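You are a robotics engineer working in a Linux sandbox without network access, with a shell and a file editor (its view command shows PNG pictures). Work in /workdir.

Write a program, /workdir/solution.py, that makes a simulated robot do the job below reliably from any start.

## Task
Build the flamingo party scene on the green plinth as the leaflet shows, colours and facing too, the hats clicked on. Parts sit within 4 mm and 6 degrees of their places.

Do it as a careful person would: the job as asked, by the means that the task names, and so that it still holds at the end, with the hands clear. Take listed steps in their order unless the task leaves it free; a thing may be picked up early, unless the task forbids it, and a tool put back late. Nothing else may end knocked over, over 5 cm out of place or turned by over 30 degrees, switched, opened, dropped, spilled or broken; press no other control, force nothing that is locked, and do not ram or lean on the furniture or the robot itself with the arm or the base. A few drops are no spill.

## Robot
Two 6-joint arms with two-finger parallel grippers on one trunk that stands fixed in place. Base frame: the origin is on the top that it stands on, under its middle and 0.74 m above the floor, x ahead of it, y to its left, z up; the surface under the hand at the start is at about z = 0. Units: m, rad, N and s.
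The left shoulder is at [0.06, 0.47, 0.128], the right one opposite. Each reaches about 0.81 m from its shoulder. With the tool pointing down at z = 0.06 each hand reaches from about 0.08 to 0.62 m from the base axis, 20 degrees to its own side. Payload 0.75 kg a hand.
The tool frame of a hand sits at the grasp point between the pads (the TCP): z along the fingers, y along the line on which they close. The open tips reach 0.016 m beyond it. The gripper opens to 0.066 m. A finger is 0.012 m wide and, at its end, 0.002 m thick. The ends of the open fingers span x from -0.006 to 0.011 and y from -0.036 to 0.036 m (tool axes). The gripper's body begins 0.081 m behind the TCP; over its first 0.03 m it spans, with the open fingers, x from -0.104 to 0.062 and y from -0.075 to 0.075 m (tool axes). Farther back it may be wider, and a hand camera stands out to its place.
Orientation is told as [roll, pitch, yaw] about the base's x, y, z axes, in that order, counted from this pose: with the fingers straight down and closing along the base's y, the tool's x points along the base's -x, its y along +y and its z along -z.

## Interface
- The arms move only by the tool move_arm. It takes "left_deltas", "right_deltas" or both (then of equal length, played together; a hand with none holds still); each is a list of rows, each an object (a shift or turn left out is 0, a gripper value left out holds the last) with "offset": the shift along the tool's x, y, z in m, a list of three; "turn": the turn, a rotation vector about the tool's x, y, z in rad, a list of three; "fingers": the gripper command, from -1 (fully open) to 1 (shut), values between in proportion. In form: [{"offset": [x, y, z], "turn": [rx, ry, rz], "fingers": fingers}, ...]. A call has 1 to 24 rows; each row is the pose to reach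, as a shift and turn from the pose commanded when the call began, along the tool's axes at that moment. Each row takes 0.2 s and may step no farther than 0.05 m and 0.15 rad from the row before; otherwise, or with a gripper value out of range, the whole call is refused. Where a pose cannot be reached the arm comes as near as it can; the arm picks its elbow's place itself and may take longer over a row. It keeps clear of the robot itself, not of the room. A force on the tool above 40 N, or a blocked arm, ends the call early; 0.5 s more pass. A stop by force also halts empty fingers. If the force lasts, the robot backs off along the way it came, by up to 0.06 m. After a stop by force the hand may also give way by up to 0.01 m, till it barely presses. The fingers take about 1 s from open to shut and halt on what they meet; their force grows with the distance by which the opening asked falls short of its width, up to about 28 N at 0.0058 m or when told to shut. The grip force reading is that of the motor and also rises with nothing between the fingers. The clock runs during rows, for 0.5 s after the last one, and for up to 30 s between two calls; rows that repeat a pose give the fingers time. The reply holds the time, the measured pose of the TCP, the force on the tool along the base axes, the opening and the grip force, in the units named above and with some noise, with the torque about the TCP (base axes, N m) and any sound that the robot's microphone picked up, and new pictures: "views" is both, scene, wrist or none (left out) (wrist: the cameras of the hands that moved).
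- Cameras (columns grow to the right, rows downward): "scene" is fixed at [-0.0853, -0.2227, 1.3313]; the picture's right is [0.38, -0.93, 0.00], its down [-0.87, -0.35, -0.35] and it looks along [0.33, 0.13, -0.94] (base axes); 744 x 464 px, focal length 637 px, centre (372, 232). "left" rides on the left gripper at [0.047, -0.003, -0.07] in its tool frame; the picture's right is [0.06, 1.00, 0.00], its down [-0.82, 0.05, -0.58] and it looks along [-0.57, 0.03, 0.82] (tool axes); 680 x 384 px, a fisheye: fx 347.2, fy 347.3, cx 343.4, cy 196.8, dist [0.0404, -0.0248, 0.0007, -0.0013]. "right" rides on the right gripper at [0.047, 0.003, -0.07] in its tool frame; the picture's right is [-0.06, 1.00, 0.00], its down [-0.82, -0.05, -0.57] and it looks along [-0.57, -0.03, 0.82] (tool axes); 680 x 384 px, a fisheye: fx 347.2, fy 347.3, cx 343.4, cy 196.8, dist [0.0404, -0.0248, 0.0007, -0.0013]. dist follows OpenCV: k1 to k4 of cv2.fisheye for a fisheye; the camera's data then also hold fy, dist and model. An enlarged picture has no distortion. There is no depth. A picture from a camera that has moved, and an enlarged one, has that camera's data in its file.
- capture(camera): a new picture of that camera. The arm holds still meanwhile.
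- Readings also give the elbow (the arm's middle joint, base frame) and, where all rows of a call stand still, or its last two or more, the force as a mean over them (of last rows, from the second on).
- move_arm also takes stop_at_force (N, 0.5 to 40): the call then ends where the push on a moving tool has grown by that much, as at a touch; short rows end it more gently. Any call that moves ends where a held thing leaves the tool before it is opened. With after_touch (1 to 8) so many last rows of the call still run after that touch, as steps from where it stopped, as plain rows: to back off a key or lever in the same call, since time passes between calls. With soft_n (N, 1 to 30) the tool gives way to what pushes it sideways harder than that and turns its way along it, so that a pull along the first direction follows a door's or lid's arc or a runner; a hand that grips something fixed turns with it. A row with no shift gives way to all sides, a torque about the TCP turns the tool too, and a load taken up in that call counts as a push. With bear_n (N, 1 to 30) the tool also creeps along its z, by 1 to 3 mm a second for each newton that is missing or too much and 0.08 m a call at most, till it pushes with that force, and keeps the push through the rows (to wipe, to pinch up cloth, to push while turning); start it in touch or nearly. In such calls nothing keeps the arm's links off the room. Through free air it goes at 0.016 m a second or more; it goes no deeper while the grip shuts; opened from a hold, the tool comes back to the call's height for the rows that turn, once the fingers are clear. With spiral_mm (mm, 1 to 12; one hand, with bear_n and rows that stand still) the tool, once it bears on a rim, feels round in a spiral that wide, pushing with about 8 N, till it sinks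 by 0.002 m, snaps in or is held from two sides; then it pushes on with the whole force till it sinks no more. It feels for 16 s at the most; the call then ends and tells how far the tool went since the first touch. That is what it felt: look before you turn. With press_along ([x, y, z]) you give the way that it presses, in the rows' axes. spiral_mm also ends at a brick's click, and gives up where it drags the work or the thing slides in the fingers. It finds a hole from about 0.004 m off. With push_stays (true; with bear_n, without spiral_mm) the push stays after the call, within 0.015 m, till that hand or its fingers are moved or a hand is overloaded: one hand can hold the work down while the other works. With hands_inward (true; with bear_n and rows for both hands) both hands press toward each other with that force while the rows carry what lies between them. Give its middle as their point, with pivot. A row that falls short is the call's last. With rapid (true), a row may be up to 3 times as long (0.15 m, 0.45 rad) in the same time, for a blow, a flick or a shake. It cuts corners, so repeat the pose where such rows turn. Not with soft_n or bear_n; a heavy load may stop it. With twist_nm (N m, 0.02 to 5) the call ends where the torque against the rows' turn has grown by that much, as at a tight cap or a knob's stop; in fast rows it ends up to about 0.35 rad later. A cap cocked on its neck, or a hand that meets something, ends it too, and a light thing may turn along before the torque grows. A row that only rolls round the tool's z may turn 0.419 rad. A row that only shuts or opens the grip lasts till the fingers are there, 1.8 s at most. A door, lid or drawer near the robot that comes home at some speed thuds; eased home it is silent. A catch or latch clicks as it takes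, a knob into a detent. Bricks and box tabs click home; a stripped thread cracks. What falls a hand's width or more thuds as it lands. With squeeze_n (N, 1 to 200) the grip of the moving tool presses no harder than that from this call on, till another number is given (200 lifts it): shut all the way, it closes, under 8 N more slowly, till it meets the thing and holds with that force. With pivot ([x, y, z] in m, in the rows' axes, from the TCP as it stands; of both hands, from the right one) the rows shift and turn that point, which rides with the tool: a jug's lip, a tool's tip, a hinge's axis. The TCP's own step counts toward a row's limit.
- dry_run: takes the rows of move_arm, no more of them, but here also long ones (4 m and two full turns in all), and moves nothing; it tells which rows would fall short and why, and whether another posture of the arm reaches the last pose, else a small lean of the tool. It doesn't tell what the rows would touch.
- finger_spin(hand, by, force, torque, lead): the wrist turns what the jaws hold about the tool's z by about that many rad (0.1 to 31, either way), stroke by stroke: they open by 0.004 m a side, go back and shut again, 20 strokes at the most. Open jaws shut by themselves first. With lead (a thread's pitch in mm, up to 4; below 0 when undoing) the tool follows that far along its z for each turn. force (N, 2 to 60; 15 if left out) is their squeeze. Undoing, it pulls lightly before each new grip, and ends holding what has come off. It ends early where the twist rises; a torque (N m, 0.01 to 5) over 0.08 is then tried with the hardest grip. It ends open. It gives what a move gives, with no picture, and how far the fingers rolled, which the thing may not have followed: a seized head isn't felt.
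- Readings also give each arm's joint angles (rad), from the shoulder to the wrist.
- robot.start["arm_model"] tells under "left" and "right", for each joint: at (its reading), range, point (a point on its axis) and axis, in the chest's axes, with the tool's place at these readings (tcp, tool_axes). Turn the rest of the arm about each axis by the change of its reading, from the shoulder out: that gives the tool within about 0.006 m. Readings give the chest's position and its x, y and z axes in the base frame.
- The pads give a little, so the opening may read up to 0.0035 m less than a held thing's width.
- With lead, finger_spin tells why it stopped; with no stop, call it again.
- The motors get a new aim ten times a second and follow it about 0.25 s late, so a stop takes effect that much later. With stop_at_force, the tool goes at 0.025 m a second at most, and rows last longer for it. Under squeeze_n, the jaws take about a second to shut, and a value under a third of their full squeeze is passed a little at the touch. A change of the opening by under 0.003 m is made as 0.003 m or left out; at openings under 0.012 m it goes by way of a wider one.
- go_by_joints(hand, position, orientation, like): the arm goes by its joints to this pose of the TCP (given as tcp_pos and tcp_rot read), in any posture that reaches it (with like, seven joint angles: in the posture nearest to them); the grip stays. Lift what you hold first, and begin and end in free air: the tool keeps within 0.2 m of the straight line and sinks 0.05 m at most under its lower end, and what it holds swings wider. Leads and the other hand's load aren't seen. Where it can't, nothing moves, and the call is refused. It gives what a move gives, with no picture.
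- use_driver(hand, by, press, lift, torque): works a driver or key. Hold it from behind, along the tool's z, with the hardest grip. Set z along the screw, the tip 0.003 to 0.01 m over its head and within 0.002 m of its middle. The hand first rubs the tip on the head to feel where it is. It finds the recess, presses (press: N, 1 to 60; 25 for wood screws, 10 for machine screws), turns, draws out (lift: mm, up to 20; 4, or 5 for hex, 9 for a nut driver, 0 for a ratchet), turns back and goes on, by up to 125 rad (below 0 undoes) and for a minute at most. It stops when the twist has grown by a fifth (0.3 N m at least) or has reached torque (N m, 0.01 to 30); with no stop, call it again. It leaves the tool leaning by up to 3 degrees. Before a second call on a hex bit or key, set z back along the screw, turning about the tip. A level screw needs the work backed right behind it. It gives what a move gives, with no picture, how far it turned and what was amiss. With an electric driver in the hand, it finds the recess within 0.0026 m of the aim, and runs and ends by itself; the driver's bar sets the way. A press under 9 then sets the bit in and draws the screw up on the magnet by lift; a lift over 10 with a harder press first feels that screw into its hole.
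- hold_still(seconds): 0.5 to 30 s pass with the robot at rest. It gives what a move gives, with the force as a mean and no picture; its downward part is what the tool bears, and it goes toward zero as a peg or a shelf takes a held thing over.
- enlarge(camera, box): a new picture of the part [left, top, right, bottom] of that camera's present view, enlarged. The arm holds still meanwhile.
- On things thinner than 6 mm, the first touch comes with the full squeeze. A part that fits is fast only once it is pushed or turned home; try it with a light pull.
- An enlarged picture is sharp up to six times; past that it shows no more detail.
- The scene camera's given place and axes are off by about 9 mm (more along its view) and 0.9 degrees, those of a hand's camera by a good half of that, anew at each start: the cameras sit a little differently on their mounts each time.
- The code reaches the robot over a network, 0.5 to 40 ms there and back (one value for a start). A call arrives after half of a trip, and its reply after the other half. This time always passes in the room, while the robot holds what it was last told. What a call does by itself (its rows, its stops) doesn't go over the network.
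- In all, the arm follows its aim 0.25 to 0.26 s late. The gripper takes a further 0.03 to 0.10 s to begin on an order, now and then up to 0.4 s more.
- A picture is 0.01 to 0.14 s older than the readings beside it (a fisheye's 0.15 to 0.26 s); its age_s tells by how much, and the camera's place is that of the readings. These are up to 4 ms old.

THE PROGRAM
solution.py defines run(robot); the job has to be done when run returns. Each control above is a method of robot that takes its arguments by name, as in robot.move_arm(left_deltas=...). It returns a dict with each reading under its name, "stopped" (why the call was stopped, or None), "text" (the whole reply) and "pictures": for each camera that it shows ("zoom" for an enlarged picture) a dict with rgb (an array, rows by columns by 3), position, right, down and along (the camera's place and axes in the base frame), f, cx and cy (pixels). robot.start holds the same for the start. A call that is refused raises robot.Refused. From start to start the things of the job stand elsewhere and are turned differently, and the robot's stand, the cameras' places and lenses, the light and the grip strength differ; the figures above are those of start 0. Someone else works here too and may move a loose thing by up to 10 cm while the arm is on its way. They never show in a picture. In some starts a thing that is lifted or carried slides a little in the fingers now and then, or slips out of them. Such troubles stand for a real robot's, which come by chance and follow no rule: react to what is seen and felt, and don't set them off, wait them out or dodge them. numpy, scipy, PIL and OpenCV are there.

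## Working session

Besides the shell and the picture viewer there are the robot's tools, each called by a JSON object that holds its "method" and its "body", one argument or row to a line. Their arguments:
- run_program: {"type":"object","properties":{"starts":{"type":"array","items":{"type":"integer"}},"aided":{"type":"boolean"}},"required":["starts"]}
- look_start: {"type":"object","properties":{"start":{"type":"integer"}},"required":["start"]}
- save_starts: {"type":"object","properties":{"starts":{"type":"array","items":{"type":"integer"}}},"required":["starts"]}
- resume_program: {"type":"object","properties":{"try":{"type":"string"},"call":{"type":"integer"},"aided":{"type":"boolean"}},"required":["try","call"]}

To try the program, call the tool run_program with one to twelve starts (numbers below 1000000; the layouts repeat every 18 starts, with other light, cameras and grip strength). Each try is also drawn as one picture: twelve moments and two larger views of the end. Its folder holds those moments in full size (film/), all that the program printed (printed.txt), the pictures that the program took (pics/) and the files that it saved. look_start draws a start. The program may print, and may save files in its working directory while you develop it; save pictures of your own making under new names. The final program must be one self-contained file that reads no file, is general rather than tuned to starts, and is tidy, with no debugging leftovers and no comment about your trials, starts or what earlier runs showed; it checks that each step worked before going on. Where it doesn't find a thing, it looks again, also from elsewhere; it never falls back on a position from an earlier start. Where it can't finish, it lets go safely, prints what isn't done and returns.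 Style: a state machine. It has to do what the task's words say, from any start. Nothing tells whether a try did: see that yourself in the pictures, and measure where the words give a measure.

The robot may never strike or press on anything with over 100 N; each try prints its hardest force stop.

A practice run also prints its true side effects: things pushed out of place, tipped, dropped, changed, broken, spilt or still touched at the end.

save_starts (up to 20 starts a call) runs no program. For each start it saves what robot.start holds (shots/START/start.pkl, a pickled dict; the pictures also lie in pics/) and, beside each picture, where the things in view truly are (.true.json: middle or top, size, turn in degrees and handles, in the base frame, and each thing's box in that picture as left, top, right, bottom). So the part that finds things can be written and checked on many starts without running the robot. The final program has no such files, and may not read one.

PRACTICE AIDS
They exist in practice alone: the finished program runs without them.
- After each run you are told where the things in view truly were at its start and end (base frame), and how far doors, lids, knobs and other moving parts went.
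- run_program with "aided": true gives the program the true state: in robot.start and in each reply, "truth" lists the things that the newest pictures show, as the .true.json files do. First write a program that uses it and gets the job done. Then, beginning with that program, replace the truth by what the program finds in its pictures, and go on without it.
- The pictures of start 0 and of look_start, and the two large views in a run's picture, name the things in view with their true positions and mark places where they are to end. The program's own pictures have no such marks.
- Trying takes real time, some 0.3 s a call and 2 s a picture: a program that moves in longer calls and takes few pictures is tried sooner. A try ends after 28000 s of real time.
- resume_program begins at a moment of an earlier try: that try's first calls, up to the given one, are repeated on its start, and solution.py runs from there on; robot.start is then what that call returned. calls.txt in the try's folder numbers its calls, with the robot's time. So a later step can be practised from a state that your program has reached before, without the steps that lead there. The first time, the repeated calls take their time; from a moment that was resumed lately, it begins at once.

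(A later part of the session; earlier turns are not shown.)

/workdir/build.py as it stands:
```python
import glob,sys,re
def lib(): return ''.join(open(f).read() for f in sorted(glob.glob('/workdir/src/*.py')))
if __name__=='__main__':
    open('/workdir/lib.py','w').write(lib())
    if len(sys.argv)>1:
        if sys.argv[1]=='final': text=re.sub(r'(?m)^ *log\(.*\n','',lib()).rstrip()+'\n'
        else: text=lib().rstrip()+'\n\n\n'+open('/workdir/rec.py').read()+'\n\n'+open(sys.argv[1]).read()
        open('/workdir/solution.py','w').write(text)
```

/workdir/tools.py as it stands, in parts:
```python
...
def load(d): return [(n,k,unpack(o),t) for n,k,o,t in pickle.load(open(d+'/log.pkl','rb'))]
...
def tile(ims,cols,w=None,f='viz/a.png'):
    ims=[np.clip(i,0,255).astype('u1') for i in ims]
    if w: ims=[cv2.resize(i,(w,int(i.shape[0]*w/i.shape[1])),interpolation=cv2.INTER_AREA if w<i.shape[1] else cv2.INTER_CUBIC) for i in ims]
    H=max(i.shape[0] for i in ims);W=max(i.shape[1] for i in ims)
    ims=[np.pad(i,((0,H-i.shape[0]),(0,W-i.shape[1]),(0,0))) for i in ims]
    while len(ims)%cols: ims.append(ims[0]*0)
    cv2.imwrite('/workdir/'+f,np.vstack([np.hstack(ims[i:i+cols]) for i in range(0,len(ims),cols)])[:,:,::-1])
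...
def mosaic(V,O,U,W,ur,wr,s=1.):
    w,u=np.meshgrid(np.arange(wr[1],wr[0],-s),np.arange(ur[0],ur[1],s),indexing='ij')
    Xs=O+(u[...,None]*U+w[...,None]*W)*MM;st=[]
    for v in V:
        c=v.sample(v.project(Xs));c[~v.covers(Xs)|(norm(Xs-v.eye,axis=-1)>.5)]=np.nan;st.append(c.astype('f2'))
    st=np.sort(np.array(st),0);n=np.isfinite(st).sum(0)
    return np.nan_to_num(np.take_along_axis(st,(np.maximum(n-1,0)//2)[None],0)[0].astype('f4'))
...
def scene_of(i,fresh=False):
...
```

```bash
cd /workdir && cat src/k_job.py
```

```text
# -------------------------------------------------------- the state machine

# The first look round, for the left hand (mirrored for the right): the point of the table looked at,
# azimuth and elevation of the line of sight, its length, and the camera's roll.
SURVEY = [(0.31, 0.0, -75, 50, 0.30, 0), (0.31, 0.0, -50, 70, 0.3, -70), (0.31, 0.0, -30, 65, 0.30, 0),
          (0.31, 0.0, -50, 70, 0.3, 60), (0.31, 0.0, -5, 55, 0.28, 0), (0.42, 0.1, -10, 70, 0.3, 0),
          (0.42, 0.2, 0, 50, 0.33, 0), (0.42, 0.33, 25, 60, 0.3, 0), (0.42, 0.36, -30, 75, 0.3, 0),
          (0.42, 0.2, -40, 70, 0.3, 0), (0.2, 0.12, -60, 75, 0.33, 0), (0.17, 0.1, -120, 65, 0.33, 0),
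          (0.15, 0.22, -115, 75, 0.33, 0), (0.2, 0.33, -90, 70, 0.33, 0), (0.22, 0.4, -40, 85, 0.33, 0),
          (0.26, 0.46, 15, 70, 0.33, 0)]


# Where a lost part is looked for.
SEARCH = np.c_[(*combinations((0.13, 0.29, 0.45), (-0.36, -0.18, 0, 0.18, 0.34)), np.full(15, 0.02))]
PATIENCE = 8    # setbacks with one part before it is left undone
HOVER = 12 * MM
LEAN = 3 * DEG  # how far a stick tips towards a side of its hole


def cube(middle, half):
    return middle + half * np.r_[np.eye(3), -np.eye(3)]


class Job:
    """Each state is a method that does its step, checks it, and returns the next state."""

    def __init__(self, robot):
        self.arms = [Arm(robot, side) for side in SHOULDERS]
        self.arms[0].other, self.arms[1].other = self.arms[::-1]
        self.scene = self.part = self.grip = self.landing = None
        self.place = None       # where the part is to be put down, if not in its seat
        self.way = None         # the joint angles on the last stretch to the part
        self.holding = False
        self.views = []
        self.shunned = []       # the camera's places before setbacks
        self.setbacks = 0
        self.inspected = False
        self.finishing = 0      # tries at ending safely

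    # ---- helpers

    def loaded_hand(self):
        return self.grip.hand(self.scene.obstacles(self.part), self.part.shape)

    def park(self, *arms):
        """Takes the arms to rest, fingers open. One that finds no path lets the other go first and backs out."""
        for second_try, arm in itertools.product((False, True), sorted(arms, key=lambda arm: -arm.tool[2, 3])):
            hand, rest = Hand(arm, self.scene.obstacles(), arm.opening), rest_joints(arm)
            if np.abs(arm.q - rest).max() > 0.1:
                if second_try:
                    self.withdraw(hand)
                    hand.go(rest)
                elif route := hand.route(arm.q, rest):
                    arm.follow(*route)
            if second_try and arm.opening < OPEN - 3 * MM:
                arm.grip(OPEN)

    def nearest_arm(self, point):
        return min(self.arms, key=lambda arm: norm(SHOULDERS[arm.side] - point))

    def look_at(self, arm, sights, elevations, distances, frame_points=None, unknown=np.zeros((0, 16))):
        """Views of the sights from two sides, enlarged to the frame's points if there are any."""
        obstacles, screens, views = np.r_[self.scene.obstacles(), unknown], self.scene.obstacles(self.part), []
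        for route in viewpoints(arm, obstacles, sights, screens, elevations, distances, self.shunned[-4:]):
            arm.follow(*route, hold=3)
            views.append(arm.look() if frame_points is None else arm.zoom(frame_points))
        return views

    def look_from_above(self, arm, target, clearance):
        """Views of a stretch of table, with the hand kept over whatever may stand there."""
        return self.look_at(arm, cube(target * [1, 1, 0] + 0.04 * Z, 0.02), (65, 50, 80),
                            max(0.22, clearance + 0.1) + np.array([0, 0.06, 0.12]),
                            unknown=box(pose(0.45 * X), (0.22, 0.6, clearance)))

    def check_hold(self):
        """Follows the held part with the hand, and makes sure that it is still there."""
        self.part.T = self.grip.arm.tool @ inv(self.grip.G)
        if not 0.3 * self.grip.width < self.grip.arm.opening < self.grip.opening - 2 * MM:
            self.holding = False
            raise Setback(f"the {self.part} is not in the hand")

    def withdraw(self, hand, rise=0.0):
        arm = hand.arm
        way = hand.way_out(arm.tool, rise)
        if way is None:
            way = arm.joints_for(shifted(arm.tool, np.outer(np.arange(0, 0.041, 0.008), Z)))
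            way = way[joint_room(way - arm.offsets) > -0.05]
        if len(way):
            arm.follow(way, pace=0.5)

    def let_go(self):
        arm = self.grip.arm
        arm.follow(arm.q)
        arm.grip(self.grip.opening)
        self.holding = False
        self.withdraw(self.grip.hand(self.scene.obstacles()))

    def hover_over(self, poses, height):
        """Carries the part to that height over the easiest of the poses that there is room for."""
        hand, grip, arm = self.loaded_hand(), self.grip, self.grip.arm
        targets = shifted(poses @ grip.G, height * Z)
        apart = norm(to_twist(inv(targets) @ arm.tool) / np.repeat([0.03, 0.3], 3), axis=1)
        least_room = -min(2 + 2 * grip.setbacks, 7) * MM      # the hand's balls have that much to spare
        if apart.min() < 1 and len(grip.easiest(poses[[apart.argmin()]], hand.obstacles, least_room)):
            arm.follow(*arm.joints_for(shifted(targets[apart.argmin()], [8 * MM * Z, 0 * Z])), hold=2)
            return True
        self.park(arm.other)
        if hand.room(arm.q)[0] < FREE / 2:
            self.withdraw(hand, LIFT - HOVER)
        for T in grip.easiest(poses, hand.obstacles, least_room)[:5]:
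            way = hand.way_out(shifted(T @ grip.G, height * Z), LIFT - HOVER)
            route = way is not None and hand.route(arm.q, way[-1])
            if route:
                arm.follow(*route, way[::-1], hold=2)
                return True
        return False

    def seat_points(self):
        """Points round the part and its seat, for a picture of both."""
        return np.r_[apply(self.part.T, self.part.shape.corners.clip(None, 0.12)),
                     cube(self.scene.mouth(self.part)[:3, 3], 0.035)]

    def seen_in_seat(self):
        """Whether the other hand's camera shows the part in its seat."""
        part, scene = self.part, self.scene
        self.views = [self.grip.arm.other.zoom(self.seat_points())]
        scene.register(self.views)
        seats = seated_poses(scene.goal(part), part.shape)
        seat = seats[(seats[:, :3, 0] @ part.T[:3, 0]).argmax()]
        if part.shape.top_heavy:
            seat = pose(seat[:3, 3], part.T[:3, :3])
        fit = fit_outline(part, seat, self.views, scene.obstacles(part), (5, 3, 1.5, 1), (2 * MM, 0.04))
        log("sits", str(part), float(fit.support), 1000 * to_twist(inv(seat) @ fit.T))
        sight = unit(seat[:3, 3] - self.views[0].eye)
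        T = shifted(fit.T, sight * (sight @ (seat - fit.T)[:3, 3]))     # one view tells little about the distance
        if fit.support > 0.3 and scene.in_seat(part, T):
            part.T = T
            return True
        return False

    # ---- states

    def survey(self):
        """Looks round with both hands, calibrates them on the plinth and finds the things."""
        views = []
        for arm in self.arms:
            arm.follow(rest_joints(arm))
        for arm in self.arms[::-1]:
            mirror = np.sign(SHOULDERS[arm.side][1])
            for x, y, azimuth, elevation, distance, roll in SURVEY:
                target = np.array([x, y * mirror if y else -0.04, 0.02])
                arm.follow(arm.sighting(target, mirror * azimuth * DEG, elevation * DEG, distance, mirror * roll * DEG),
                           hold=2)
                views.append(arm.look())
            arm.follow(rest_joints(arm))
        self.scene = Scene(calibrate(self.arms, views), views)
        self.scene.find(self.scene.parts, views)
        self.scene.find_studs(views)
        return self.choose

    def choose(self):
        """Takes up the next part in the leaflet's order; parts with no known place are looked for first."""
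        waiting = [part for part in self.scene.parts if not part.seated and part.setbacks < PATIENCE
                   and (part.bearer is None or part.bearer.setbacks < PATIENCE)]
        missing = [part for part in waiting if part.T is None]
        self.part, self.grip, self.place = (missing + waiting + [None])[0], None, None
        self.views = []
        if not waiting:
            return self.finish if self.inspected else self.inspect
        return self.search if missing else self.locate

    def search(self):
        """Looks for a lost part, first where it was last seen, then farther and farther from there."""
        part, scene = self.part, self.scene
        missing = [other for other in scene.parts if other.T is None]
        clearance = RACK_TOP + max(other.shape.height for other in missing)
        first = scene.plinth[:3, 3] if part.lost_at is None else part.lost_at
        views = []
        for target in [first, *sorted(SEARCH, key=lambda target: norm(target - first))]:
            arm = self.nearest_arm(target)
            self.park(*self.arms if not views else [arm.other])
            try:
                views += self.look_from_above(arm, target, clearance)
            except Setback:
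                continue
            scene.find([other for other in missing if other.T is None], views[-6:])
            if part.T is not None:
                return self.choose
        raise Setback(f"the {part} was not found", PATIENCE / 3)

    def locate(self):
        """Takes a close look at the part."""
        part, scene = self.part, self.scene
        self.park(*self.arms)
        grip, known = direct_grip(scene, part, self.arms, scene.obstacles(part)), part.T
        extent = norm(part.shape.corners - part.shape.heart, axis=1).max() + 0.012
        self.views = self.look_at(grip.arm if grip else self.nearest_arm(part.heart),
                                  apply(part.T, part.shape.mark_points * [0, 1, 1]), (50, 35, 65, 80),
                                  max(0.17, 2.3 * extent) + np.array([0, 0.05, 0.11]), cube(part.heart, extent))
        scene.find([part], self.views)
        if part.T is None:
            part.T = known
            self.park(*self.arms)
            part.lose()
            raise Setback(f"the {part} is not where it was")
        part.seated = scene.sits_right(part, part.T)
        return self.choose if part.seated else self.plan

    def plan(self):
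        """Picks a grip; where none leads to the seat, one to put the part down better."""
        part, scene = self.part, self.scene
        obstacles = scene.obstacles(part)
        self.grip = direct_grip(scene, part, self.arms, obstacles)
        for grip in () if self.grip else any_grips(scene, part, self.arms, obstacles):
            self.place = better_place(scene, part, grip, self.arms)
            if self.place is not None:
                self.grip = grip
                break
        if self.grip is None:
            raise Setback(f"there is no way to take hold of the {part}")
        log("grip", self.grip.arm.side, 1000 * apply(self.grip.G, [0.0025, 0, 0.016])[0], self.grip.G[:3, 2], 1000 * self.grip.opening, float(self.grip.cost), self.place is not None)
        return self.approach

    def approach(self):
        """Brings the hand before the part and lets its own camera see that the part is still there."""
        part, scene, grip = self.part, self.scene, self.grip
        self.park(grip.arm.other)
        hand, planned = grip.hand(scene.obstacles()), part.heart
        way = hand.way_out(scene.grounded(part) @ grip.G)
        if way is None:
            raise Setback(f"there is no room to reach the {part}")
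        grip.arm.grip(grip.opening)
        hand.go(way[-1], hold=3)
        view = grip.arm.zoom(np.r_[apply(part.T, part.shape.corners), cube(part.heart, 0.02)])
        view.play = 0.3 * MM
        self.views.append(view)
        alone = fit_outline(part, part.T, [view], scene.obstacles(part), (4, 2.5, 1.5), (2 * MM, 0.02))
        fit = fit_outline(part, alone.T, self.views, scene.obstacles(part), (3, 2, 1))
        log("approach", float(alone.support), float(fit.support), 1000 * (apply(fit.T, part.shape.heart)[0] - part.heart))
        if alone.support < 0.15:
            raise Setback(f"the {part} is no longer where it was")
        part.T = fit.T if part.shape.turns else shifted(part.T, apply(fit.T, part.shape.heart)[0] - planned)
        tools = grip.arm.tool_at(way[::-1])
        self.way = grip.arm.joints_for(shifted(tools, (scene.grounded(part) @ grip.G - tools[-1])[:3, 3]))
        return self.grasp

    def grasp(self):
        part, grip, arm = self.part, self.grip, self.grip.arm
        arm.follow(self.way, pace=0.4, hold=2)
        log("grasp error", 1000 * to_twist(inv(part.T @ grip.G) @ arm.tool))
        arm.grip(0)
        log("width", arm.opening, arm.reply[arm.side + "_grasp_force"])
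        grip.G = inv(part.T) @ arm.tool
        self.holding, self.landing = True, Landing(grip, part.shape)
        self.check_hold()
        if part.shape.top_heavy and self.scene.in_seat(part, part.T):
            return self.lean
        self.withdraw(self.loaded_hand(), LIFT)
        self.check_hold()
        return self.carry if self.place is None else self.put_down

    def put_down(self):
        grip, arm = self.grip, self.grip.arm
        if not self.hover_over(self.place[None], HOVER):
            self.place = better_place(self.scene, self.part, grip, self.arms)
            raise Setback(f"there is no room to put the {self.part} down")
        self.check_hold()
        tips = hand_balls(round(grip.opening, 3))[:FINGER_BALLS]
        sunk = -gaps(self.scene.floors, apply(self.place @ grip.G, tips[:, :3]), tips[:, 3]).min()
        arm.follow(arm.joints_for(shifted(self.place @ grip.G, (1 * MM + max(sunk, 0)) * Z)), pace=0.1, hold=2)
        self.check_hold()
        self.let_go()
        return self.choose

    def carry(self):
        part, scene = self.part, self.scene
        if not self.hover_over(seated_poses(scene.goal(part), part.shape), part.shape.depth + HOVER):
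            if part.shape.turns != 1:
                self.place = better_place(scene, part, self.grip, self.arms)
            raise Setback(f"there is no room to bring the {part} to its seat")
        self.check_hold()
        return self.measure

    def measure(self):
        """The other hand looks where the seat is, and how the part lies in the fingers."""
        part, scene, grip = self.part, self.scene, self.grip
        ends, body = np.outer((-1, 1), part.shape.span * Y), np.outer((0.15, 0.3), part.shape.height * Z)
        sights = np.r_[apply(scene.mouth(part), ends + 1 * MM * Z), apply(part.T, np.r_[ends, body])]
        self.views = self.look_at(grip.arm.other, sights, (30, 20, 40, 52), (0.16, 0.2, 0.26, 0.33), self.seat_points())
        self.check_hold()
        unsure = 2 - (scene.register_on(part.bearer, self.views) if part.bearer else scene.register(self.views))
        views = [view.carried(grip.arm.tool) for view in self.views]
        fit = fit_in_hand(part, grip.arm.tool, views, scene.obstacles(part))
        change = to_twist(inv(part.T) @ fit.T)
        log("in hand", 1000 * change, float(fit.support), unsure, "plinth", 1000 * scene.plinth[:2, 3], 1000 * scene.plinth[1, 0])
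        if fit.support < 0.35:
            raise Setback(f"the {part} could not be made out in the hand", 0.7)
        part.T, grip.G = fit.T, inv(fit.T) @ grip.arm.tool
        if norm(change[3:5]) > 0.07 or norm(change[:3]) > 7 * MM:
            raise Setback(f"the {part} has moved in the fingers", 0.25)
        if unsure == 2 and grip.setbacks > 0.4:
            return self.find_plinth
        if unsure == 2 or unsure and grip.setbacks < 0.9:
            raise Setback(f"the seat of the {part} was not seen from two sides", 0.5)
        return self.insert

    def find_plinth(self):
        """The hand with the part makes way, and the other one looks where the plinth has got to."""
        arm = self.grip.arm
        self.withdraw(self.loaded_hand(), LIFT)
        self.park(arm.other)
        self.loaded_hand().go(rest_joints(arm))
        self.check_hold()
        found = self.scene.find_plinth(self.look_from_above(arm.other, self.scene.plinth[:3, 3], 0.15))
        raise Setback("the plinth had to be looked for" if found else "the plinth was not found")

    def insert(self):
        part, landing = self.part, self.landing
        mouths = seated_poses(self.scene.mouth(part), part.shape)
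        landing.mouth = mouths[(mouths[:, :3, 0] @ part.T[:3, 0]).argmax()]
        if part.shape.turns == 0:
            landing.mouth = pose(mouths[0, :3, 3], frame(mouths[0, :3, 2], part.T[:3, 0]))
        self.grip.arm.heard_snap = False
        if not landing.touch_down():
            raise Setback(f"the {part} did not find its way in", 0.4)
        home = landing.click_home() if part.bearer else landing.slide_home()
        self.check_hold()
        if not (home or part.bearer or self.seen_in_seat()):    # a hat may hold its bearer fast, so it is not pulled
            self.withdraw(self.loaded_hand(), LIFT)
            raise Setback(f"the {part} stuck on its way in")
        return self.lean if part.shape.top_heavy else self.release

    def lean(self):
        """A tall stick tips over in its square hole, too far if into a corner. So it is leant on a side."""
        part, arm = self.part, self.grip.arm
        pivot = self.scene.mouth(part) @ pose(-part.shape.depth / 2 * Z)
        sides = np.array([X, Y, -X, -Y])
        wanted = Z + LEAN * sides[(sides @ apply(inv(pivot), part.heart)[0]).argmax()]
        for _ in range(3):
            swing = np.cross(unit(apply(inv(pivot), part.heart)[0]), wanted)
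            log("lean", 1000 * apply(inv(pivot), part.heart)[0], 1000 * swing)
            if norm(swing) < LEAN / 4:
                break
            arm.follow(arm.joints_for(pivot @ from_twist(np.r_[0, 0, 0, swing]) @ inv(pivot) @ arm.tool), hold=2)
            self.check_hold()
        return self.release

    def release(self):
        self.let_go()
        self.part.seated, self.inspected = self.seen_in_seat(), False
        if not self.part.seated:
            raise Setback(f"the {self.part} was not seen in its seat")
        return self.choose

    def recover(self):
        """After a setback: goes on with a part that is still held, else lets go and starts afresh."""
        part = self.part
        if self.holding:
            self.check_hold()
            if gaps(self.scene.floors, apply(part.T, part.shape.corners)).min() < 3 * MM:
                self.withdraw(self.loaded_hand(), LIFT)
            take_anew = self.grip.setbacks > 2.5 and part.shape.turns != 1
            if self.place is None and (take_anew or part.setbacks >= PATIENCE):
                self.place = better_place(self.scene, part, self.grip, self.arms)
            if part.setbacks < PATIENCE + 2:
                return self.carry if self.place is None else self.put_down
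        if self.grip:
            self.let_go()
        return self.choose

    def inspect(self):
        """A last look at the whole scene. A part that no longer shows in its seat gets its turn again."""
        scene, views = self.scene, []
        tops = np.vstack([apply(scene.goal(part), (part.shape.height + 3 * MM) * Z)
                          for part in scene.parts if part.bearer is None])
        self.inspected = True
        for arm in self.arms:
            self.park(*self.arms)
            views += self.look_at(arm, tops, (35, 25, 50), (0.26, 0.32), np.r_[tops, apply(scene.plinth, RIMS)])
        scene.register(views)
        for part in (part for part in scene.parts if part.seated):
            score, T = scene.try_pose(part, part.T, views)
            log("inspect", str(part), float(score), 1000 * to_twist(inv(scene.goal(part)) @ T))
            if score > 0.25:
                part.T = T
            if score <= 0.25 or not scene.sits_right(part, T):
                part.seated, part.trouble, part.setbacks = False, "it did not pass the last look", part.setbacks + 1.5
        return self.choose

    def finish(self):
        """Lets go of whatever is held, as low as may be, and takes the hands away."""
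        self.finishing += 1
        if self.holding and self.finishing == 1:
            self.place = better_place(self.scene, self.part, self.grip, self.arms)
            if self.place is not None:
                self.put_down()
        if self.holding:
            self.let_go()
        self.park(*self.arms)
        return None

    def after(self, setback):
        """Counts the setback and gives the state to go on with."""
        self.setbacks += setback.weight
        self.shunned += [view.eye for view in self.views[:2]]
        if self.part:
            self.part.setbacks += setback.weight
            self.part.trouble = str(setback)
        if self.grip:
            self.grip.setbacks += setback.weight
        if self.scene is None:
            print(f"The first look round failed: {setback}.")
            return self.survey if self.setbacks < 3 else None
        if self.finishing or self.setbacks > 6 * PATIENCE:
            return self.finish if self.finishing < 3 else None
        return self.recover

    def report(self):
        undone = [part for part in (self.scene.parts if self.scene else kit()) if not part.seated]
        for part in undone:
            print(f"Not done: the {part} is not in its place ({part.trouble}).")
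        if not undone:
            print("The scene is built.")


def run(robot):
    job = Job(robot)
    state = job.survey
    while state:
        try:
            state = state()
        except Setback as setback:
            state = job.after(setback)
        except (ValueError, IndexError, cv2.error) as error:
            state = job.after(Setback(f"a reckoning failed: {error}"))
    job.report()
```

```bash
cd /workdir && cat tools.py && cat lg.py tr.py && python3 lg.py 28 48 120 200 | cut -c1-220 | head -90
```

```text
import sys,pickle,glob,json,time,os; sys.path.insert(0,'/workdir')
import build; open('/workdir/lib.py','w').write(build.lib()); exec(compile(build.lib(),'/workdir/lib.py','exec'))
os.path.exists('/workdir/viz/a.png') and os.remove('/workdir/viz/a.png')
np.set_printoptions(precision=2,suppress=True,linewidth=200)
def unpack(o):
    o=dict(o)
    if 'pictures' in o: o['pictures']={c:{**p,'rgb':cv2.imdecode(p['rgb'],1) if p['rgb'].ndim<3 else p['rgb']} for c,p in o['pictures'].items()}
    return o
def load(d): return [(n,k,unpack(o),t) for n,k,o,t in pickle.load(open(d+'/log.pkl','rb'))]
class Fake:
    Refused=KeyError
    def __init__(s,start): s.start=start
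def arms_of(start):
    r=Fake(start);A={n:Arm(r,n) for n in SHOULDERS};A['left'].other=A['right'];A['right'].other=A['left'];return A
def tile(ims,cols,w=None,f='viz/a.png'):
    ims=[np.clip(i,0,255).astype('u1') for i in ims]
    if w: ims=[cv2.resize(i,(w,int(i.shape[0]*w/i.shape[1])),interpolation=cv2.INTER_AREA if w<i.shape[1] else cv2.INTER_CUBIC) for i in ims]
    H=max(i.shape[0] for i in ims);W=max(i.shape[1] for i in ims)
    ims=[np.pad(i,((0,H-i.shape[0]),(0,W-i.shape[1]),(0,0))) for i in ims]
    while len(ims)%cols: ims.append(ims[0]*0)
    cv2.imwrite('/workdir/'+f,np.vstack([np.hstack(ims[i:i+cols]) for i in range(0,len(ims),cols)])[:,:,::-1])
def sdir(i): return '/workdir/runs/%s_start%d'%('012' if i<3 else '013' if i<15 else '014',i)
def survey(i):
    L=load(sdir(i));A=arms_of(L[0][2]);V=[];truth={}
    for n,k,o,t in L:
        for a in A.values(): a.read(o) if 'left_tcp_pos' in o else 0
        if t=='view':
            for c,p in o['pictures'].items(): V.append(View(A[c],p))
        for th in o.get('truth',[]): truth[(th['name'],tuple(np.round(th['centre'],2)))]=th
    return A,V,list(truth.values())
def calibrated(i):
    A,V,truth=survey(i);f='/workdir/cache/cal%d.pkl'%i
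    if not os.path.exists(f):
        os.makedirs('/workdir/cache',exist_ok=True);P=calibrate(list(A.values()),V)
        pickle.dump((P,{n:(a.offsets,a.mount,a.base,a.blind,a.gains) for n,a in A.items()}),open(f,'wb'))
    P,C=pickle.load(open(f,'rb'))
    for n,a in A.items(): a.offsets,a.mount,a.base,a.blind,a.gains=C[n]
    for v in V: v.place();v.develop()
    return A,V,P,truth
def mosaic(V,O,U,W,ur,wr,s=1.):
    w,u=np.meshgrid(np.arange(wr[1],wr[0],-s),np.arange(ur[0],ur[1],s),indexing='ij')
    Xs=O+(u[...,None]*U+w[...,None]*W)*MM;st=[]
    for v in V:
        c=v.sample(v.project(Xs));c[~v.covers(Xs)|(norm(Xs-v.eye,axis=-1)>.5)]=np.nan;st.append(c.astype('f2'))
    st=np.sort(np.array(st),0);n=np.isfinite(st).sum(0)
    return np.nan_to_num(np.take_along_axis(st,(np.maximum(n-1,0)//2)[None],0)[0].astype('f4'))
def grid(im,ur,wr,s,g=10,lab=2):
    im=np.ascontiguousarray(np.clip(im,0,255).astype('u1'));ov=im.copy()
    for a in range(int(np.ceil(ur[0]/g))*g,int(ur[1])+1,g):
        x=int(round((a-ur[0])/s));cv2.line(ov,(x,0),(x,9999),(0,255,255),1)
        if a%(lab*g)==0:[cv2.putText(i,str(a),(x+1,12),0,.4,(255,0,0)) for i in (im,ov)]
    for a in range(int(np.ceil(wr[0]/g))*g,int(wr[1])+1,g):
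        y=int(round((wr[1]-a)/s));cv2.line(ov,(0,y),(9999,y),(0,255,255),1)
        if a%(lab*g)==0:[cv2.putText(i,str(a),(1,y-1),0,.4,(255,0,0)) for i in (im,ov)]
    return cv2.addWeighted(im,.75,ov,.25,0)
def rect(V,O,U,W,ur,wr,s,g=10,gam=1): return grid(255*(mosaic(V,np.array(O),np.array(U),np.array(W),ur,wr,s)/255)**gam,ur,wr,s,g)
def zooms(d,A): return [View(A[k['camera']],o['pictures']['zoom']) for n,k,o,t in load(d) if n=='enlarge']

import copy
def scene_of(i,fresh=False):
    A,V,P,tr=calibrated(i);f='/workdir/cache/scene%d.pkl'%i
    if fresh or not os.path.exists(f):
        S=Scene(P,V);pickle.dump({k:v for k,v in S.__dict__.items() if k!='parts'},open(f,'wb'))
    S=Scene.__new__(Scene);S.__dict__.update(pickle.load(open(f,'rb')));S.parts=kit()
    g='/workdir/cache/parts%d.pkl'%i
    if os.path.exists(g):
        for p,T in zip(S.parts[:9]+S.parts[9:11][::-1]+S.parts[11:],pickle.load(open(g,"rb"))): p.T=T
    return A,V,S,tr
def overlay(v,parts,crop=None,size=300,T=None):
    """draws outlines; crop=(point,half metres)"""
    im=v.rgb;o=np.zeros(2);k=1.
    if crop is not None:
        c=v.project(crop[0]);h=crop[1]/v.pixel_size(crop[0]);o=c-h;k=size/(2*h)
        im=cv2.warpAffine(im,np.array([[k,0,-k*o[0]],[0,k,-k*o[1]]]),(size,size),flags=cv2.INTER_CUBIC)
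    im=im.copy()
    for p in parts:
        if p.T is None and T is None: continue
        pts=outline(p.shape,p.T if T is None else T,v,4/k)[0]
        for u in (v.project(pts)-o)*k:
            if abs(u).max()<5000: cv2.circle(im,(int(u[0]*8),int(u[1]*8)),7,(255,0,0) if p.colour in('teal','blue','beige','purple') else (0,0,255),-1,cv2.LINE_AA,3)
    return im[::-1,::-1]
exec(compile(open('/workdir/rec.py').read(),'/workdir/rec.py','exec'))
def rundir(n,s=None): return sorted(glob.glob('/workdir/runs/%03d_start%s*'%(n,'' if s is None else s)),key=len)[0]
def calls(d): return pickle.load(open(d+'/log.pkl','rb'))
def state(d,call,name='*'): return restore(sorted(glob.glob('%s/s%04d_%s.pkl'%(d,call,name)),key=os.path.getmtime)[0],None)[0]
def views_in(d,job,lo,hi):
    """views rebuilt from the pictures of this try's own calls lo..hi (1-based index in log.pkl)"""
    V=[];L=calls(d);A={a.side:a for a in job.arms};files=[f for f in sorted(glob.glob(d+'/pics/*.png'),key=lambda f:int(os.path.basename(f).split('_')[0])) if int(os.path.basename(f).split('_')[0])>0]
    files=files[len(files)-sum(len(o.get('pictures',{})) for n,k,o,t in L):];j=0
    for i,(n,k,o,t) in enumerate(L,1):
        if 'left_tcp_pos' in o and i<=hi:
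            for a in job.arms: a.read(o)
        for c,p in o.get('pictures',{}).items():
            f=files[j];j+=1
            if lo<=i<=hi and k['camera']!='scene': V.append(View(A[k['camera']],{**p,'rgb':cv2.imread(f)[:,:,::-1]}))
    return V
def draw_rims(v,S,im=None):
    im=v.rgb.copy() if im is None else im
    for u in v.project(apply(S.plinth,RIMS)):
        if abs(u).max()<5000: cv2.circle(im,(int(u[0]*8),int(u[1]*8)),7,(255,0,255),-1,cv2.LINE_AA,3)
    return im
def show(job,parts=None,views=None,rims=True):
    ims=[]
    for v in views or job.views:
        im=np.ascontiguousarray(overlay(v,parts or [job.part])[::-1,::-1])
        ims.append((draw_rims(v,job.scene,im) if rims else im)[::-1,::-1])
    return ims
def after(run,s,call,name='recover'):
    """the first saved state of that name after the call"""
    f=[x for x in sorted(glob.glob(rundir(run,s)+'/s*_%s.pkl'%name)) if int(os.path.basename(x)[1:5])>call][0]
    return restore(f,None)[0]
def log(*a): print(*[round(x,3) if isinstance(x,float) else x for x in a])
import sys,re
run,s,lo,hi=map(int,sys.argv[1:5]);on=False
for l in open('runs/%03d_start%d/dev.txt'%(run,s)):
    if l.startswith('=='): on=lo<=int(l.split()[1])<=hi;l=re.sub(r' cpu=.*','',l)
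    if on and (len(sys.argv)>5 or not l.startswith('   hover')): print(re.sub(r' +',' ',l.rstrip())[:210])
import sys,pickle
run,s,word,lo=sys.argv[1:5]
L=pickle.load(open('runs/%03d_start%s/log.pkl'%(int(run),s),'rb'));seen=set()
for i,(n,k,o,t) in enumerate(L,1):
    for th in o.get('truth',[]):
        v=(th['name'],tuple(th['centre']),th.get('tilt'),th.get('yaw'))
        if word in th['name'] and v not in seen and i>=int(lo): print(i,t,*v)
        seen.add(v)
== 122 insert blue present t=210
 touch [-0.18 0.18 0.99] [-0.24 0.12 -4.47] [-3.1, -6.1, -0.1]
 push 9.1 0.0 [-0.14 0.34 -8.63 -1.82 -2.38 0.99] [1.8, 4.5, 3.3] []
 push 14.0 1 [ -0.59 0.29 -13.63 -1.32 -0.91 0.51] [0.0, -0.4, 8.9] []
== 128 release blue present t=218
sits blue present 0.75 [-1.14 1.01 0.15 2.94 1.98 -1.92]
== 132 choose blue present t=222
== 132 locate pink bunch t=222
found pink bunch 0.883 [376.22 148.06 36.44] [-0. -0. 1.]
== 140 plan pink bunch t=239
grip left [-0. -2.26 18.2 ] [-0. -0.17 -0.98] 11.0 2.354 False
== 140 approach pink bunch t=239
approach 0.87 0.939 [0.74 0.04 0.12]
== 144 grasp pink bunch t=248
grasp error [-0.68 0.85 -0.68 -5.17 7.21 -0.72]
width 0.003 33.2
== 147 carry pink bunch t=253
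DROP pink bunch 5 13 [296.12 -44.32 104.16]
!! SETBACK dropped on purpose
== 151 recover pink bunch t=259
!! SETBACK the pink bunch is not in the hand
== 151 recover pink bunch t=259
== 155 choose pink bunch t=264
== 155 locate pink bunch t=264
!! SETBACK the pink bunch is not where it was
== 162 recover pink bunch t=281
== 162 choose pink bunch t=281
== 162 search pink bunch t=281
found pink bunch 0.593 [321.14 29.55 54.34] [0.02 0.01 1. ]
== 166 choose pink bunch t=289
== 166 locate pink bunch t=289
found pink bunch 0.436 [320.24 29.18 49.02] [0.01 0.05 1. ]
== 172 plan pink bunch t=304
grip left [-0. -2.26 18.2 ] [-0. -0.17 -0.98] 11.0 1.964 False
== 172 approach pink bunch t=304
approach 0.79 0.606 [ 1.47 -0.13 -1.52]
== 175 grasp pink bunch t=308
grasp error [ -0.32 0.17 0.58 -14.57 -66.73 52.95]
width 0.003 32.6
== 178 carry pink bunch t=313
== 179 measure pink bunch t=316
in hand [ -1.24 -1.37 -1.1 -27.8 5.31 -16.92] 0.437 0 plinth [310.39 -46.82] 1.912
== 183 insert pink bunch t=324
 touch [-0.04 0.28 1.6 ] [-0.04 0.48 -2.27] [2.3, -3.8, 4.7]
 touch [-0.04 0.28 1.6 ] [-0.38 1.67 -6.44] [-2.6, 7.6, 3.0]
 push 9.1 0.0 [-0.06 0.71 -6.46 -2.78 -2.28 -2.69] [7.6, -16.7, 2.9] []
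 push 14.0 1 [ 0.79 -1.06 -6.49 -10.85 -6.35 -1.92] [0.6, -3.0, 16.5] []
 push 14.0 4 [ 0.8 -1.24 -6.48 -9.85 -3.83 -1.2 ] [-6.7, 13.1, 11.7] []
 push 14.0 7 [ 0.79 -1.32 -6.48 -9.45 -3.6 -1.35] [-6.6, 12.7, 14.2] []
sits pink bunch 0.164 [ -1.01 -0.74 2.35 -16.6 -1.36 -2.75]
!! SETBACK the pink bunch stuck on its way in
== 193 recover pink bunch t=337
== 193 carry pink bunch t=337
== 194 measure pink bunch t=338
in hand [ 1.58 0.69 0.68 42.01 -40.61 -29.6 ] 0.423 0 plinth [310.44 -47.04] 1.346
== 198 insert pink bunch t=344
 touch [-0.21 0.22 -1. ] [-0.68 1.44 -5.53] [-5.0, 9.2, 0.3]
 push 9.1 0.0 [-0.02 0.27 -6.96 -4.47 -4.19 1.96] [6.0, -13.1, 0.6] []
 push 14.0 1 [ 0.29 -0.08 -10.87 -5.89 -6.41 -3.79] [-1.5, 4.9, 9.0] []
 push 14.0 4 [ 0.23 -0.05 -10.87 -4.91 -5.1 -1.13] [-4.4, 9.0, 7.5] []
 push 14.0 7 [ 0.16 0.06 -10.86 -4.56 -2.92 -0.22] [-3.3, 7.4, 12.0] []
sits pink bunch 0.606 [ 0.63 0.6 2.08 -16.94 0.58 -3.75]
```

```bash
cd /workdir && cat rec.py exp/full.py exp/drop.py; df -h /workdir | tail -1; du -sh runs
```

```text
import pickle, time, traceback, copy, os
LOG=[];CALLS=[0]
def pack(o):
    o=dict(o)
    if 'pictures' in o: o['pictures']={c:{**p,'rgb':np.zeros(0)} for c,p in o['pictures'].items()}
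    return o
class Rec:
    def __init__(s,r): s.r=r; s.start=r.start; s.Refused=r.Refused; s.tag=''
    def __getattr__(s,n):
        def f(**kw):
            CALLS[0]+=1
            o=getattr(s.r,n)(**kw); LOG.append((n,kw,pack(o),s.tag)); s.t=o.get('t',s.__dict__.get('t',0)); return o
        return f
def log(*a): print(*[round(x,3) if isinstance(x,float) else x for x in a],file=open('dev.txt','a'))
class Pk(pickle.Pickler):
    def persistent_id(s,o):
        if isinstance(o,Rec): return ('robot',)
        if isinstance(o,type) and globals().get(o.__name__) is o and o.__module__==Rec.__module__: return ('class',o.__name__)
    def reducer_override(s,o):
        if type(o).__module__==Rec.__module__ and not isinstance(o,type):
            d=dict(o.__dict__)
            if isinstance(o,View):
                d['lens']={**d['lens'],'rgb':cv2.imencode('.jpg',np.ascontiguousarray(d['lens']['rgb'],'u1'),[1,97])[1]};del d['rgb'],d['paints']
            if isinstance(o,Arm): d['reply']=pack(d['reply']);d['lens']={**d['lens'],'rgb':np.zeros(d['lens']['rgb'].shape[:2]+(0,))}
            return object.__new__,(type(o),),d
        return NotImplemented
def save(o,f):
    with open(f,'wb') as h: Pk(h).dump(o)
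def restore(f,robot):
    class U(pickle.Unpickler):
        def persistent_load(s,p): return robot if p[0]=='robot' else globals()[p[1]]
    job,name,calls=U(open(f,'rb')).load()
    for v in job.views: v.lens['rgb']=cv2.imdecode(v.lens['rgb'],1);v.develop()
    for p,n in zip(job.scene.parts,kit()): p.shape,p.seat,p.colour=n.shape,n.seat,n.colour
    CALLS[0]=calls
    return job,name
def step(job,state,robot):
    """runs one state, logging and saving"""
    robot.tag=state.__name__;t=time.process_time()
    if job.scene is not None: save((job,state.__name__,CALLS[0]),'s%04d_%s.pkl'%(CALLS[0],state.__name__))
    log('==',CALLS[0],state.__name__,job.part,'t=%.0f cpu=%.0f'%(robot.__dict__.get('t',0),t))
    return state()
def run(robot):
    np.set_printoptions(precision=2,suppress=True,linewidth=200)
    try: main(Rec(robot))
    except Exception: log(traceback.format_exc()); print(traceback.format_exc()[-600:])
    finally: pickle.dump(LOG,open('log.pkl','wb'))
RESUME=None
def main(robot):
    if RESUME: job,name=restore(RESUME,robot);state=getattr(job,name);[a.read(robot.start) for a in job.arms]
    else: job=Job(robot);state=job.survey
    while state:
        try: state=step(job,state,robot)
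        except Setback as s:
            log('!! SETBACK',s);state=job.after(s)
        except (ValueError, IndexError, cv2.error) as e:
            log('!! SETBACK EXC',repr(e),traceback.format_exc());state=job.after(Setback(f"a reckoning failed: {e}"))
        if job.setbacks>25 and state and not job.finishing: state=job.finish
    if job.scene: save((job,'choose',CALLS[0]),'s%04d_end.pkl'%CALLS[0]);log('END setbacks %.1f'%job.setbacks)
    job.report()
START=int(os.getcwd().split('start')[-1].split('_')[0]);DR=np.random.default_rng(START)
PLAN={0:['pink bunch'],1:['orange flamingo'],2:['yellow bunch'],3:['pink flamingo'],4:['purple bunch'],
      5:['teal present','pink short balloon','yellow hat'],6:['blue present','orange short balloon','purple tall balloon'],
      7:['yellow short balloon','teal hat','pink tall balloon'],8:['purple short balloon','yellow hat','yellow tall balloon'],
      9:['teal present','teal hat','orange tall balloon'],10:['blue present','pink short balloon','pale backdrop'],11:['orange flamingo','yellow tall balloon']}[START%12]
JOB=[None];_follow=Arm.follow
def follow(self,*legs,**kw):
    j=JOB[0]
    if j and j.holding and j.grip.arm is self and self.robot.tag=='carry' and str(j.part) in PLAN:
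        PLAN.remove(str(j.part));aims=[];send=self.send;self.send=lambda a:aims.extend(a);_follow(self,*legs,**kw);del self.send
        k=[1,int(len(aims)*DR.uniform(.1,.9)),len(aims)][DR.integers(3)];self.send(np.array(aims[:max(k,1)]))
        log('DROP',str(j.part),k,len(aims),1000*self.tool[:3,3])
        self.grip(j.grip.width+.02);self.move([{}]*2);self.grip(0);self.aim=None
        raise Setback('dropped on purpose')
    _follow(self,*legs,**kw)
Arm.follow=follow
def main(robot):
    job=JOB[0]=Job(robot);state=job.survey
    while state:
        try: state=step(job,state,robot)
        except Setback as s:
            log('!! SETBACK',s);state=job.after(s)
        except (ValueError, IndexError, cv2.error) as e:
            log('!! SETBACK EXC',repr(e),traceback.format_exc());state=job.after(Setback(f"a reckoning failed: {e}"))
        if job.setbacks>25 and state and not job.finishing: state=job.finish
        if not PLAN and state==job.choose and START%12<5 and all(p.seated or p.setbacks>=PATIENCE for p in job.scene.parts if p.setbacks): state=job.finish
    if job.scene: save((job,'choose',CALLS[0]),'s%04d_end.pkl'%CALLS[0]);log('END setbacks %.1f'%job.setbacks)
    print([str(p) for p in job.scene.parts if p.setbacks and not p.seated])
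/dev/vda        252G   16G   66G  20% /
15G	runs
```

```bash
cd /workdir && python3 lg.py 28 48 198 260 | cut -c1-220 | head -40; python3 tr.py 28 48 bunch 100; ls runs/028_start48 | grep -v '^s0' ; ls runs/028_start48/film
```

```text
== 198 insert pink bunch t=344
 touch [-0.21 0.22 -1. ] [-0.68 1.44 -5.53] [-5.0, 9.2, 0.3]
 push 9.1 0.0 [-0.02 0.27 -6.96 -4.47 -4.19 1.96] [6.0, -13.1, 0.6] []
 push 14.0 1 [ 0.29 -0.08 -10.87 -5.89 -6.41 -3.79] [-1.5, 4.9, 9.0] []
 push 14.0 4 [ 0.23 -0.05 -10.87 -4.91 -5.1 -1.13] [-4.4, 9.0, 7.5] []
 push 14.0 7 [ 0.16 0.06 -10.86 -4.56 -2.92 -0.22] [-3.3, 7.4, 12.0] []
sits pink bunch 0.606 [ 0.63 0.6 2.08 -16.94 0.58 -3.75]
== 207 release pink bunch t=356
sits pink bunch 0.577 [ 0.26 0.55 1.95 -14.77 6.26 2.42]
== 211 finish pink bunch t=360
END setbacks 4.0
147 grasp balloon bunch (0.368, 0.16, 0.064) 1 -90.0
148 carry balloon bunch (0.298, -0.04, 0.091) 0 -91.0
149 carry balloon bunch (0.323, 0.032, 0.049) 177 75.0
150 carry balloon bunch (0.323, 0.031, 0.048) 177 75.0
151 carry balloon bunch (0.322, 0.031, 0.048) 179 75.0
177 grasp balloon bunch (0.322, 0.03, 0.048) 179 72.0
178 grasp balloon bunch (0.322, 0.031, 0.078) 179 72.0
179 carry balloon bunch (0.297, -0.044, 0.064) 179 87.0
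180 measure balloon bunch (0.296, -0.043, 0.062) 179 87.0
182 measure balloon bunch (0.296, -0.043, 0.061) 179 87.0
184 insert balloon bunch (0.295, -0.046, 0.061) 178 88.0
185 insert balloon bunch (0.295, -0.046, 0.06) 178 88.0
186 insert balloon bunch (0.294, -0.045, 0.052) 178 88.0
187 insert balloon bunch (0.294, -0.044, 0.048) 178 88.0
188 insert balloon bunch (0.294, -0.045, 0.048) 178 88.0
189 insert balloon bunch (0.295, -0.046, 0.048) 178 88.0
193 insert balloon bunch (0.296, -0.046, 0.079) 178 88.0
194 carry balloon bunch (0.298, -0.048, 0.066) 178 89.0
195 measure balloon bunch (0.297, -0.048, 0.065) 178 89.0
197 measure balloon bunch (0.297, -0.047, 0.063) 178 89.0
199 insert balloon bunch (0.296, -0.048, 0.06) 179 90.0
200 insert balloon bunch (0.295, -0.047, 0.061) 178 90.0
201 insert balloon bunch (0.294, -0.045, 0.058) 179 90.0
202 insert balloon bunch (0.293, -0.044, 0.048) 179 90.0
203 insert balloon bunch (0.294, -0.044, 0.047) 179 90.0
204 insert balloon bunch (0.294, -0.045, 0.043) 179 90.0
calls.txt
dev.txt
film
film.png
log.pkl
pics
printed.txt
solution.py
00_0s.png
01_19s.png
02_36s.png
03_61s.png
04_79s.png
05_127s.png
06_155s.png
07_182s.png
08_216s.png
09_270s.png
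10_321s.png
11_370s.png
```

```bash
cd /workdir && ls shots | head -30; ls shots/3 shots/3/pics; ls runs | tr '\n' ' ' | cut -c1-1500; cat shots/3/pics/000_scene.true.json | head -c 1500
```

```text
0
1
10
11
12
13
14
15
16
17
2
3
4
5
6
7
8
9
shots/3:
pics
start.pkl

shots/3/pics:
000_left.json
000_left.png
000_left.true.json
000_right.json
000_right.png
000_right.true.json
000_scene.json
000_scene.png
000_scene.true.json
002_start1 003_start0 004_start0 005_start0 005_start7 006_start0 007_start0 008_start0 009_start0 010_start0 011_start0 012_start0 012_start1 012_start2 013_start10 013_start11 013_start12 013_start13 013_start14 013_start3 013_start4 013_start5 013_start6 013_start7 013_start8 013_start9 014_start15 014_start16 014_start17 015_start0 015_start7 016_start0 016_start1 017_start0 018_start0 019_start0 020_start0 022_start4 023_start0 024_start0 024_start1 024_start2 024_start3 024_start4 024_start5 024_start6 024_start7 025_start10 025_start11 025_start12 025_start13 025_start14 025_start15 025_start16 025_start17 025_start8 025_start9 026_start18 026_start19 026_start20 026_start21 026_start22 026_start23 026_start24 026_start25 026_start32 026_start35 027_start36 027_start37 027_start38 027_start39 027_start40 027_start41 027_start42 027_start43 027_start44 027_start45 027_start46 027_start47 028_start48 028_start49 028_start50 028_start51 028_start52 028_start53 028_start54 028_start55 028_start56 028_start57 028_start58 028_start59 
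{"time_s": 0.0, "things": [{"name": "flamingo figure", "centre": [0.427, 0.23, 0.067], "size": [0.058, 0.004, 0.118], "yaw": -90.0, "tilt": 0, "foot_top_z": [0.008, 0.126], "box": [237, 123, 263, 153]}, {"name": "flamingo figure", "centre": [0.427, 0.15, 0.061], "size": [0.051, 0.004, 0.106], "yaw": -90.0, "tilt": 0, "foot_top_z": [0.008, 0.114], "box": [278, 148, 303, 173]}, {"name": "balloon bunch", "centre": [0.377, 0.23, 0.03], "size": [0.048, 0.004, 0.044], "yaw": -90.0, "tilt": 0, "foot_top_z": [0.008, 0.052], "box": [240, 166, 250, 176]}, {"name": "balloon bunch", "centre": [0.377, 0.15, 0.03], "size": [0.048, 0.004, 0.044], "yaw": -90.0, "tilt": 0, "foot_top_z": [0.008, 0.052], "box": [265, 181, 290, 197]}, {"name": "balloon bunch", "centre": [0.327, 0.19, 0.03], "size": [0.048, 0.004, 0.044], "yaw": -90.0, "tilt": 0, "foot_top_z": [0.008, 0.052], "box": [229, 193, 254, 210]}, {"name": "backdrop", "centre": [0.477, 0.19, 0.091], "size": [0.13, 0.004, 0.166], "yaw": -90.0, "tilt": 0, "foot_top_z": [0.008, 0.174], "box": [245, 74, 321, 153]}, {"name": "tall balloon", "centre": [0.427, -0.346, 0.065], "size": [0.021, 0.02, 0.113], "yaw": -90.0, "tilt": 1, "foot_top_z": [0.008, 0.121], "box": [548, 290, 575, 309]}, {"name": "tall balloon", "centre": [0.468, -0.223, 0.065], "size": [0.021, 0.02, 0.113], "yaw": -90.0, "tilt": 2, "foot_top_z": [0.008, 0.121], "box": [493, 228, 512, 254]}, {"name": "short balloon", "centre": [0.523, -0.395, 0.007], "size": [0.021, 0.02, 0.074
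```

```bash
cd /workdir && export OMP_NUM_THREADS=1 OPENBLAS_NUM_THREADS=1 && cat > t.py <<'E'
from tools import *
ims=[]
for i in range(18):
    im=cv2.imread('shots/%d/pics/000_scene.png'%i)[:,:,::-1]
    tr=json.load(open('shots/%d/pics/000_scene.true.json'%i))
    b=[t for t in tr['things'] if 'leaf' in t['name']]
    print(i,[(t['name'],t['box']) for t in b])
print(sorted({t['name'] for t in tr['things']}))
E
python3 t.py; ls runs/027_start36/pics | head -80 | tr '\n' ' '
```

```text
0 []
1 []
2 []
3 []
4 []
5 []
6 []
7 []
8 []
9 []
10 []
11 []
12 []
13 []
14 []
15 []
16 []
17 []
['backdrop', 'balloon bunch', 'flamingo figure', 'short balloon', 'tall balloon', 'toy present']
000_left.json 000_left.png 000_right.json 000_right.png 000_scene.json 000_scene.png 007_right.json 007_right.png 010_right.json 010_right.png 012_right.json 012_right.png 015_right.json 015_right.png 017_right.json 017_right.png 020_right.json 020_right.png 022_right.json 022_right.png 024_right.json 024_right.png 027_right.json 027_right.png 029_right.json 029_right.png 031_right.json 031_right.png 034_right.json 034_right.png 036_right.json 036_right.png 038_right.json 038_right.png 041_right.json 041_right.png 043_right.json 043_right.png 047_left.json 047_left.png 049_left.json 049_left.png 052_left.json 052_left.png 054_left.json 054_left.png 057_left.json 057_left.png 059_left.json 059_left.png 061_left.json 061_left.png 064_left.json 064_left.png 066_left.json 066_left.png 068_left.json 068_left.png 071_left.json 071_left.png 073_left.json 073_left.png 075_left.json 075_left.png 078_left.json 078_left.png 080_left.json 080_left.png 082_left.json 082_left.png 087_left.json 087_left.png 089_left.json 089_left.png 091_left.json 091_left.png 094_left.json 094_left.png 096_left.json 096_left.png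 
```

```bash
cd /workdir && export OMP_NUM_THREADS=1 OPENBLAS_NUM_THREADS=1 && cat > t.py <<'E'
from tools import *
ims=[]
for i in range(18):
    A,V,S,tr=scene_of(i)
    L=S.leaflet[0];R=L[3:12].reshape(3,3);O=L[:3]-0.05*R[:,0]
    vs=[v for v in V if v.T[:3,2]@R[:,0]>0.2]
    im=mosaic(vs,O,-R[:,1],R[:,2],(-230,230),(-190,130),1.0)
    ims.append(im)
    if i in(0,):print(L)
tile(ims[:9],3,640,'viz/a.png');tile(ims[9:],3,640,'viz/b.png')
E
python3 t.py
```

```text
[ 0.67 -0.09  0.15  0.87 -0.01  0.49  0.01  1.    0.   -0.49  0.    0.87  0.05  0.23  0.22  0.  ]
```

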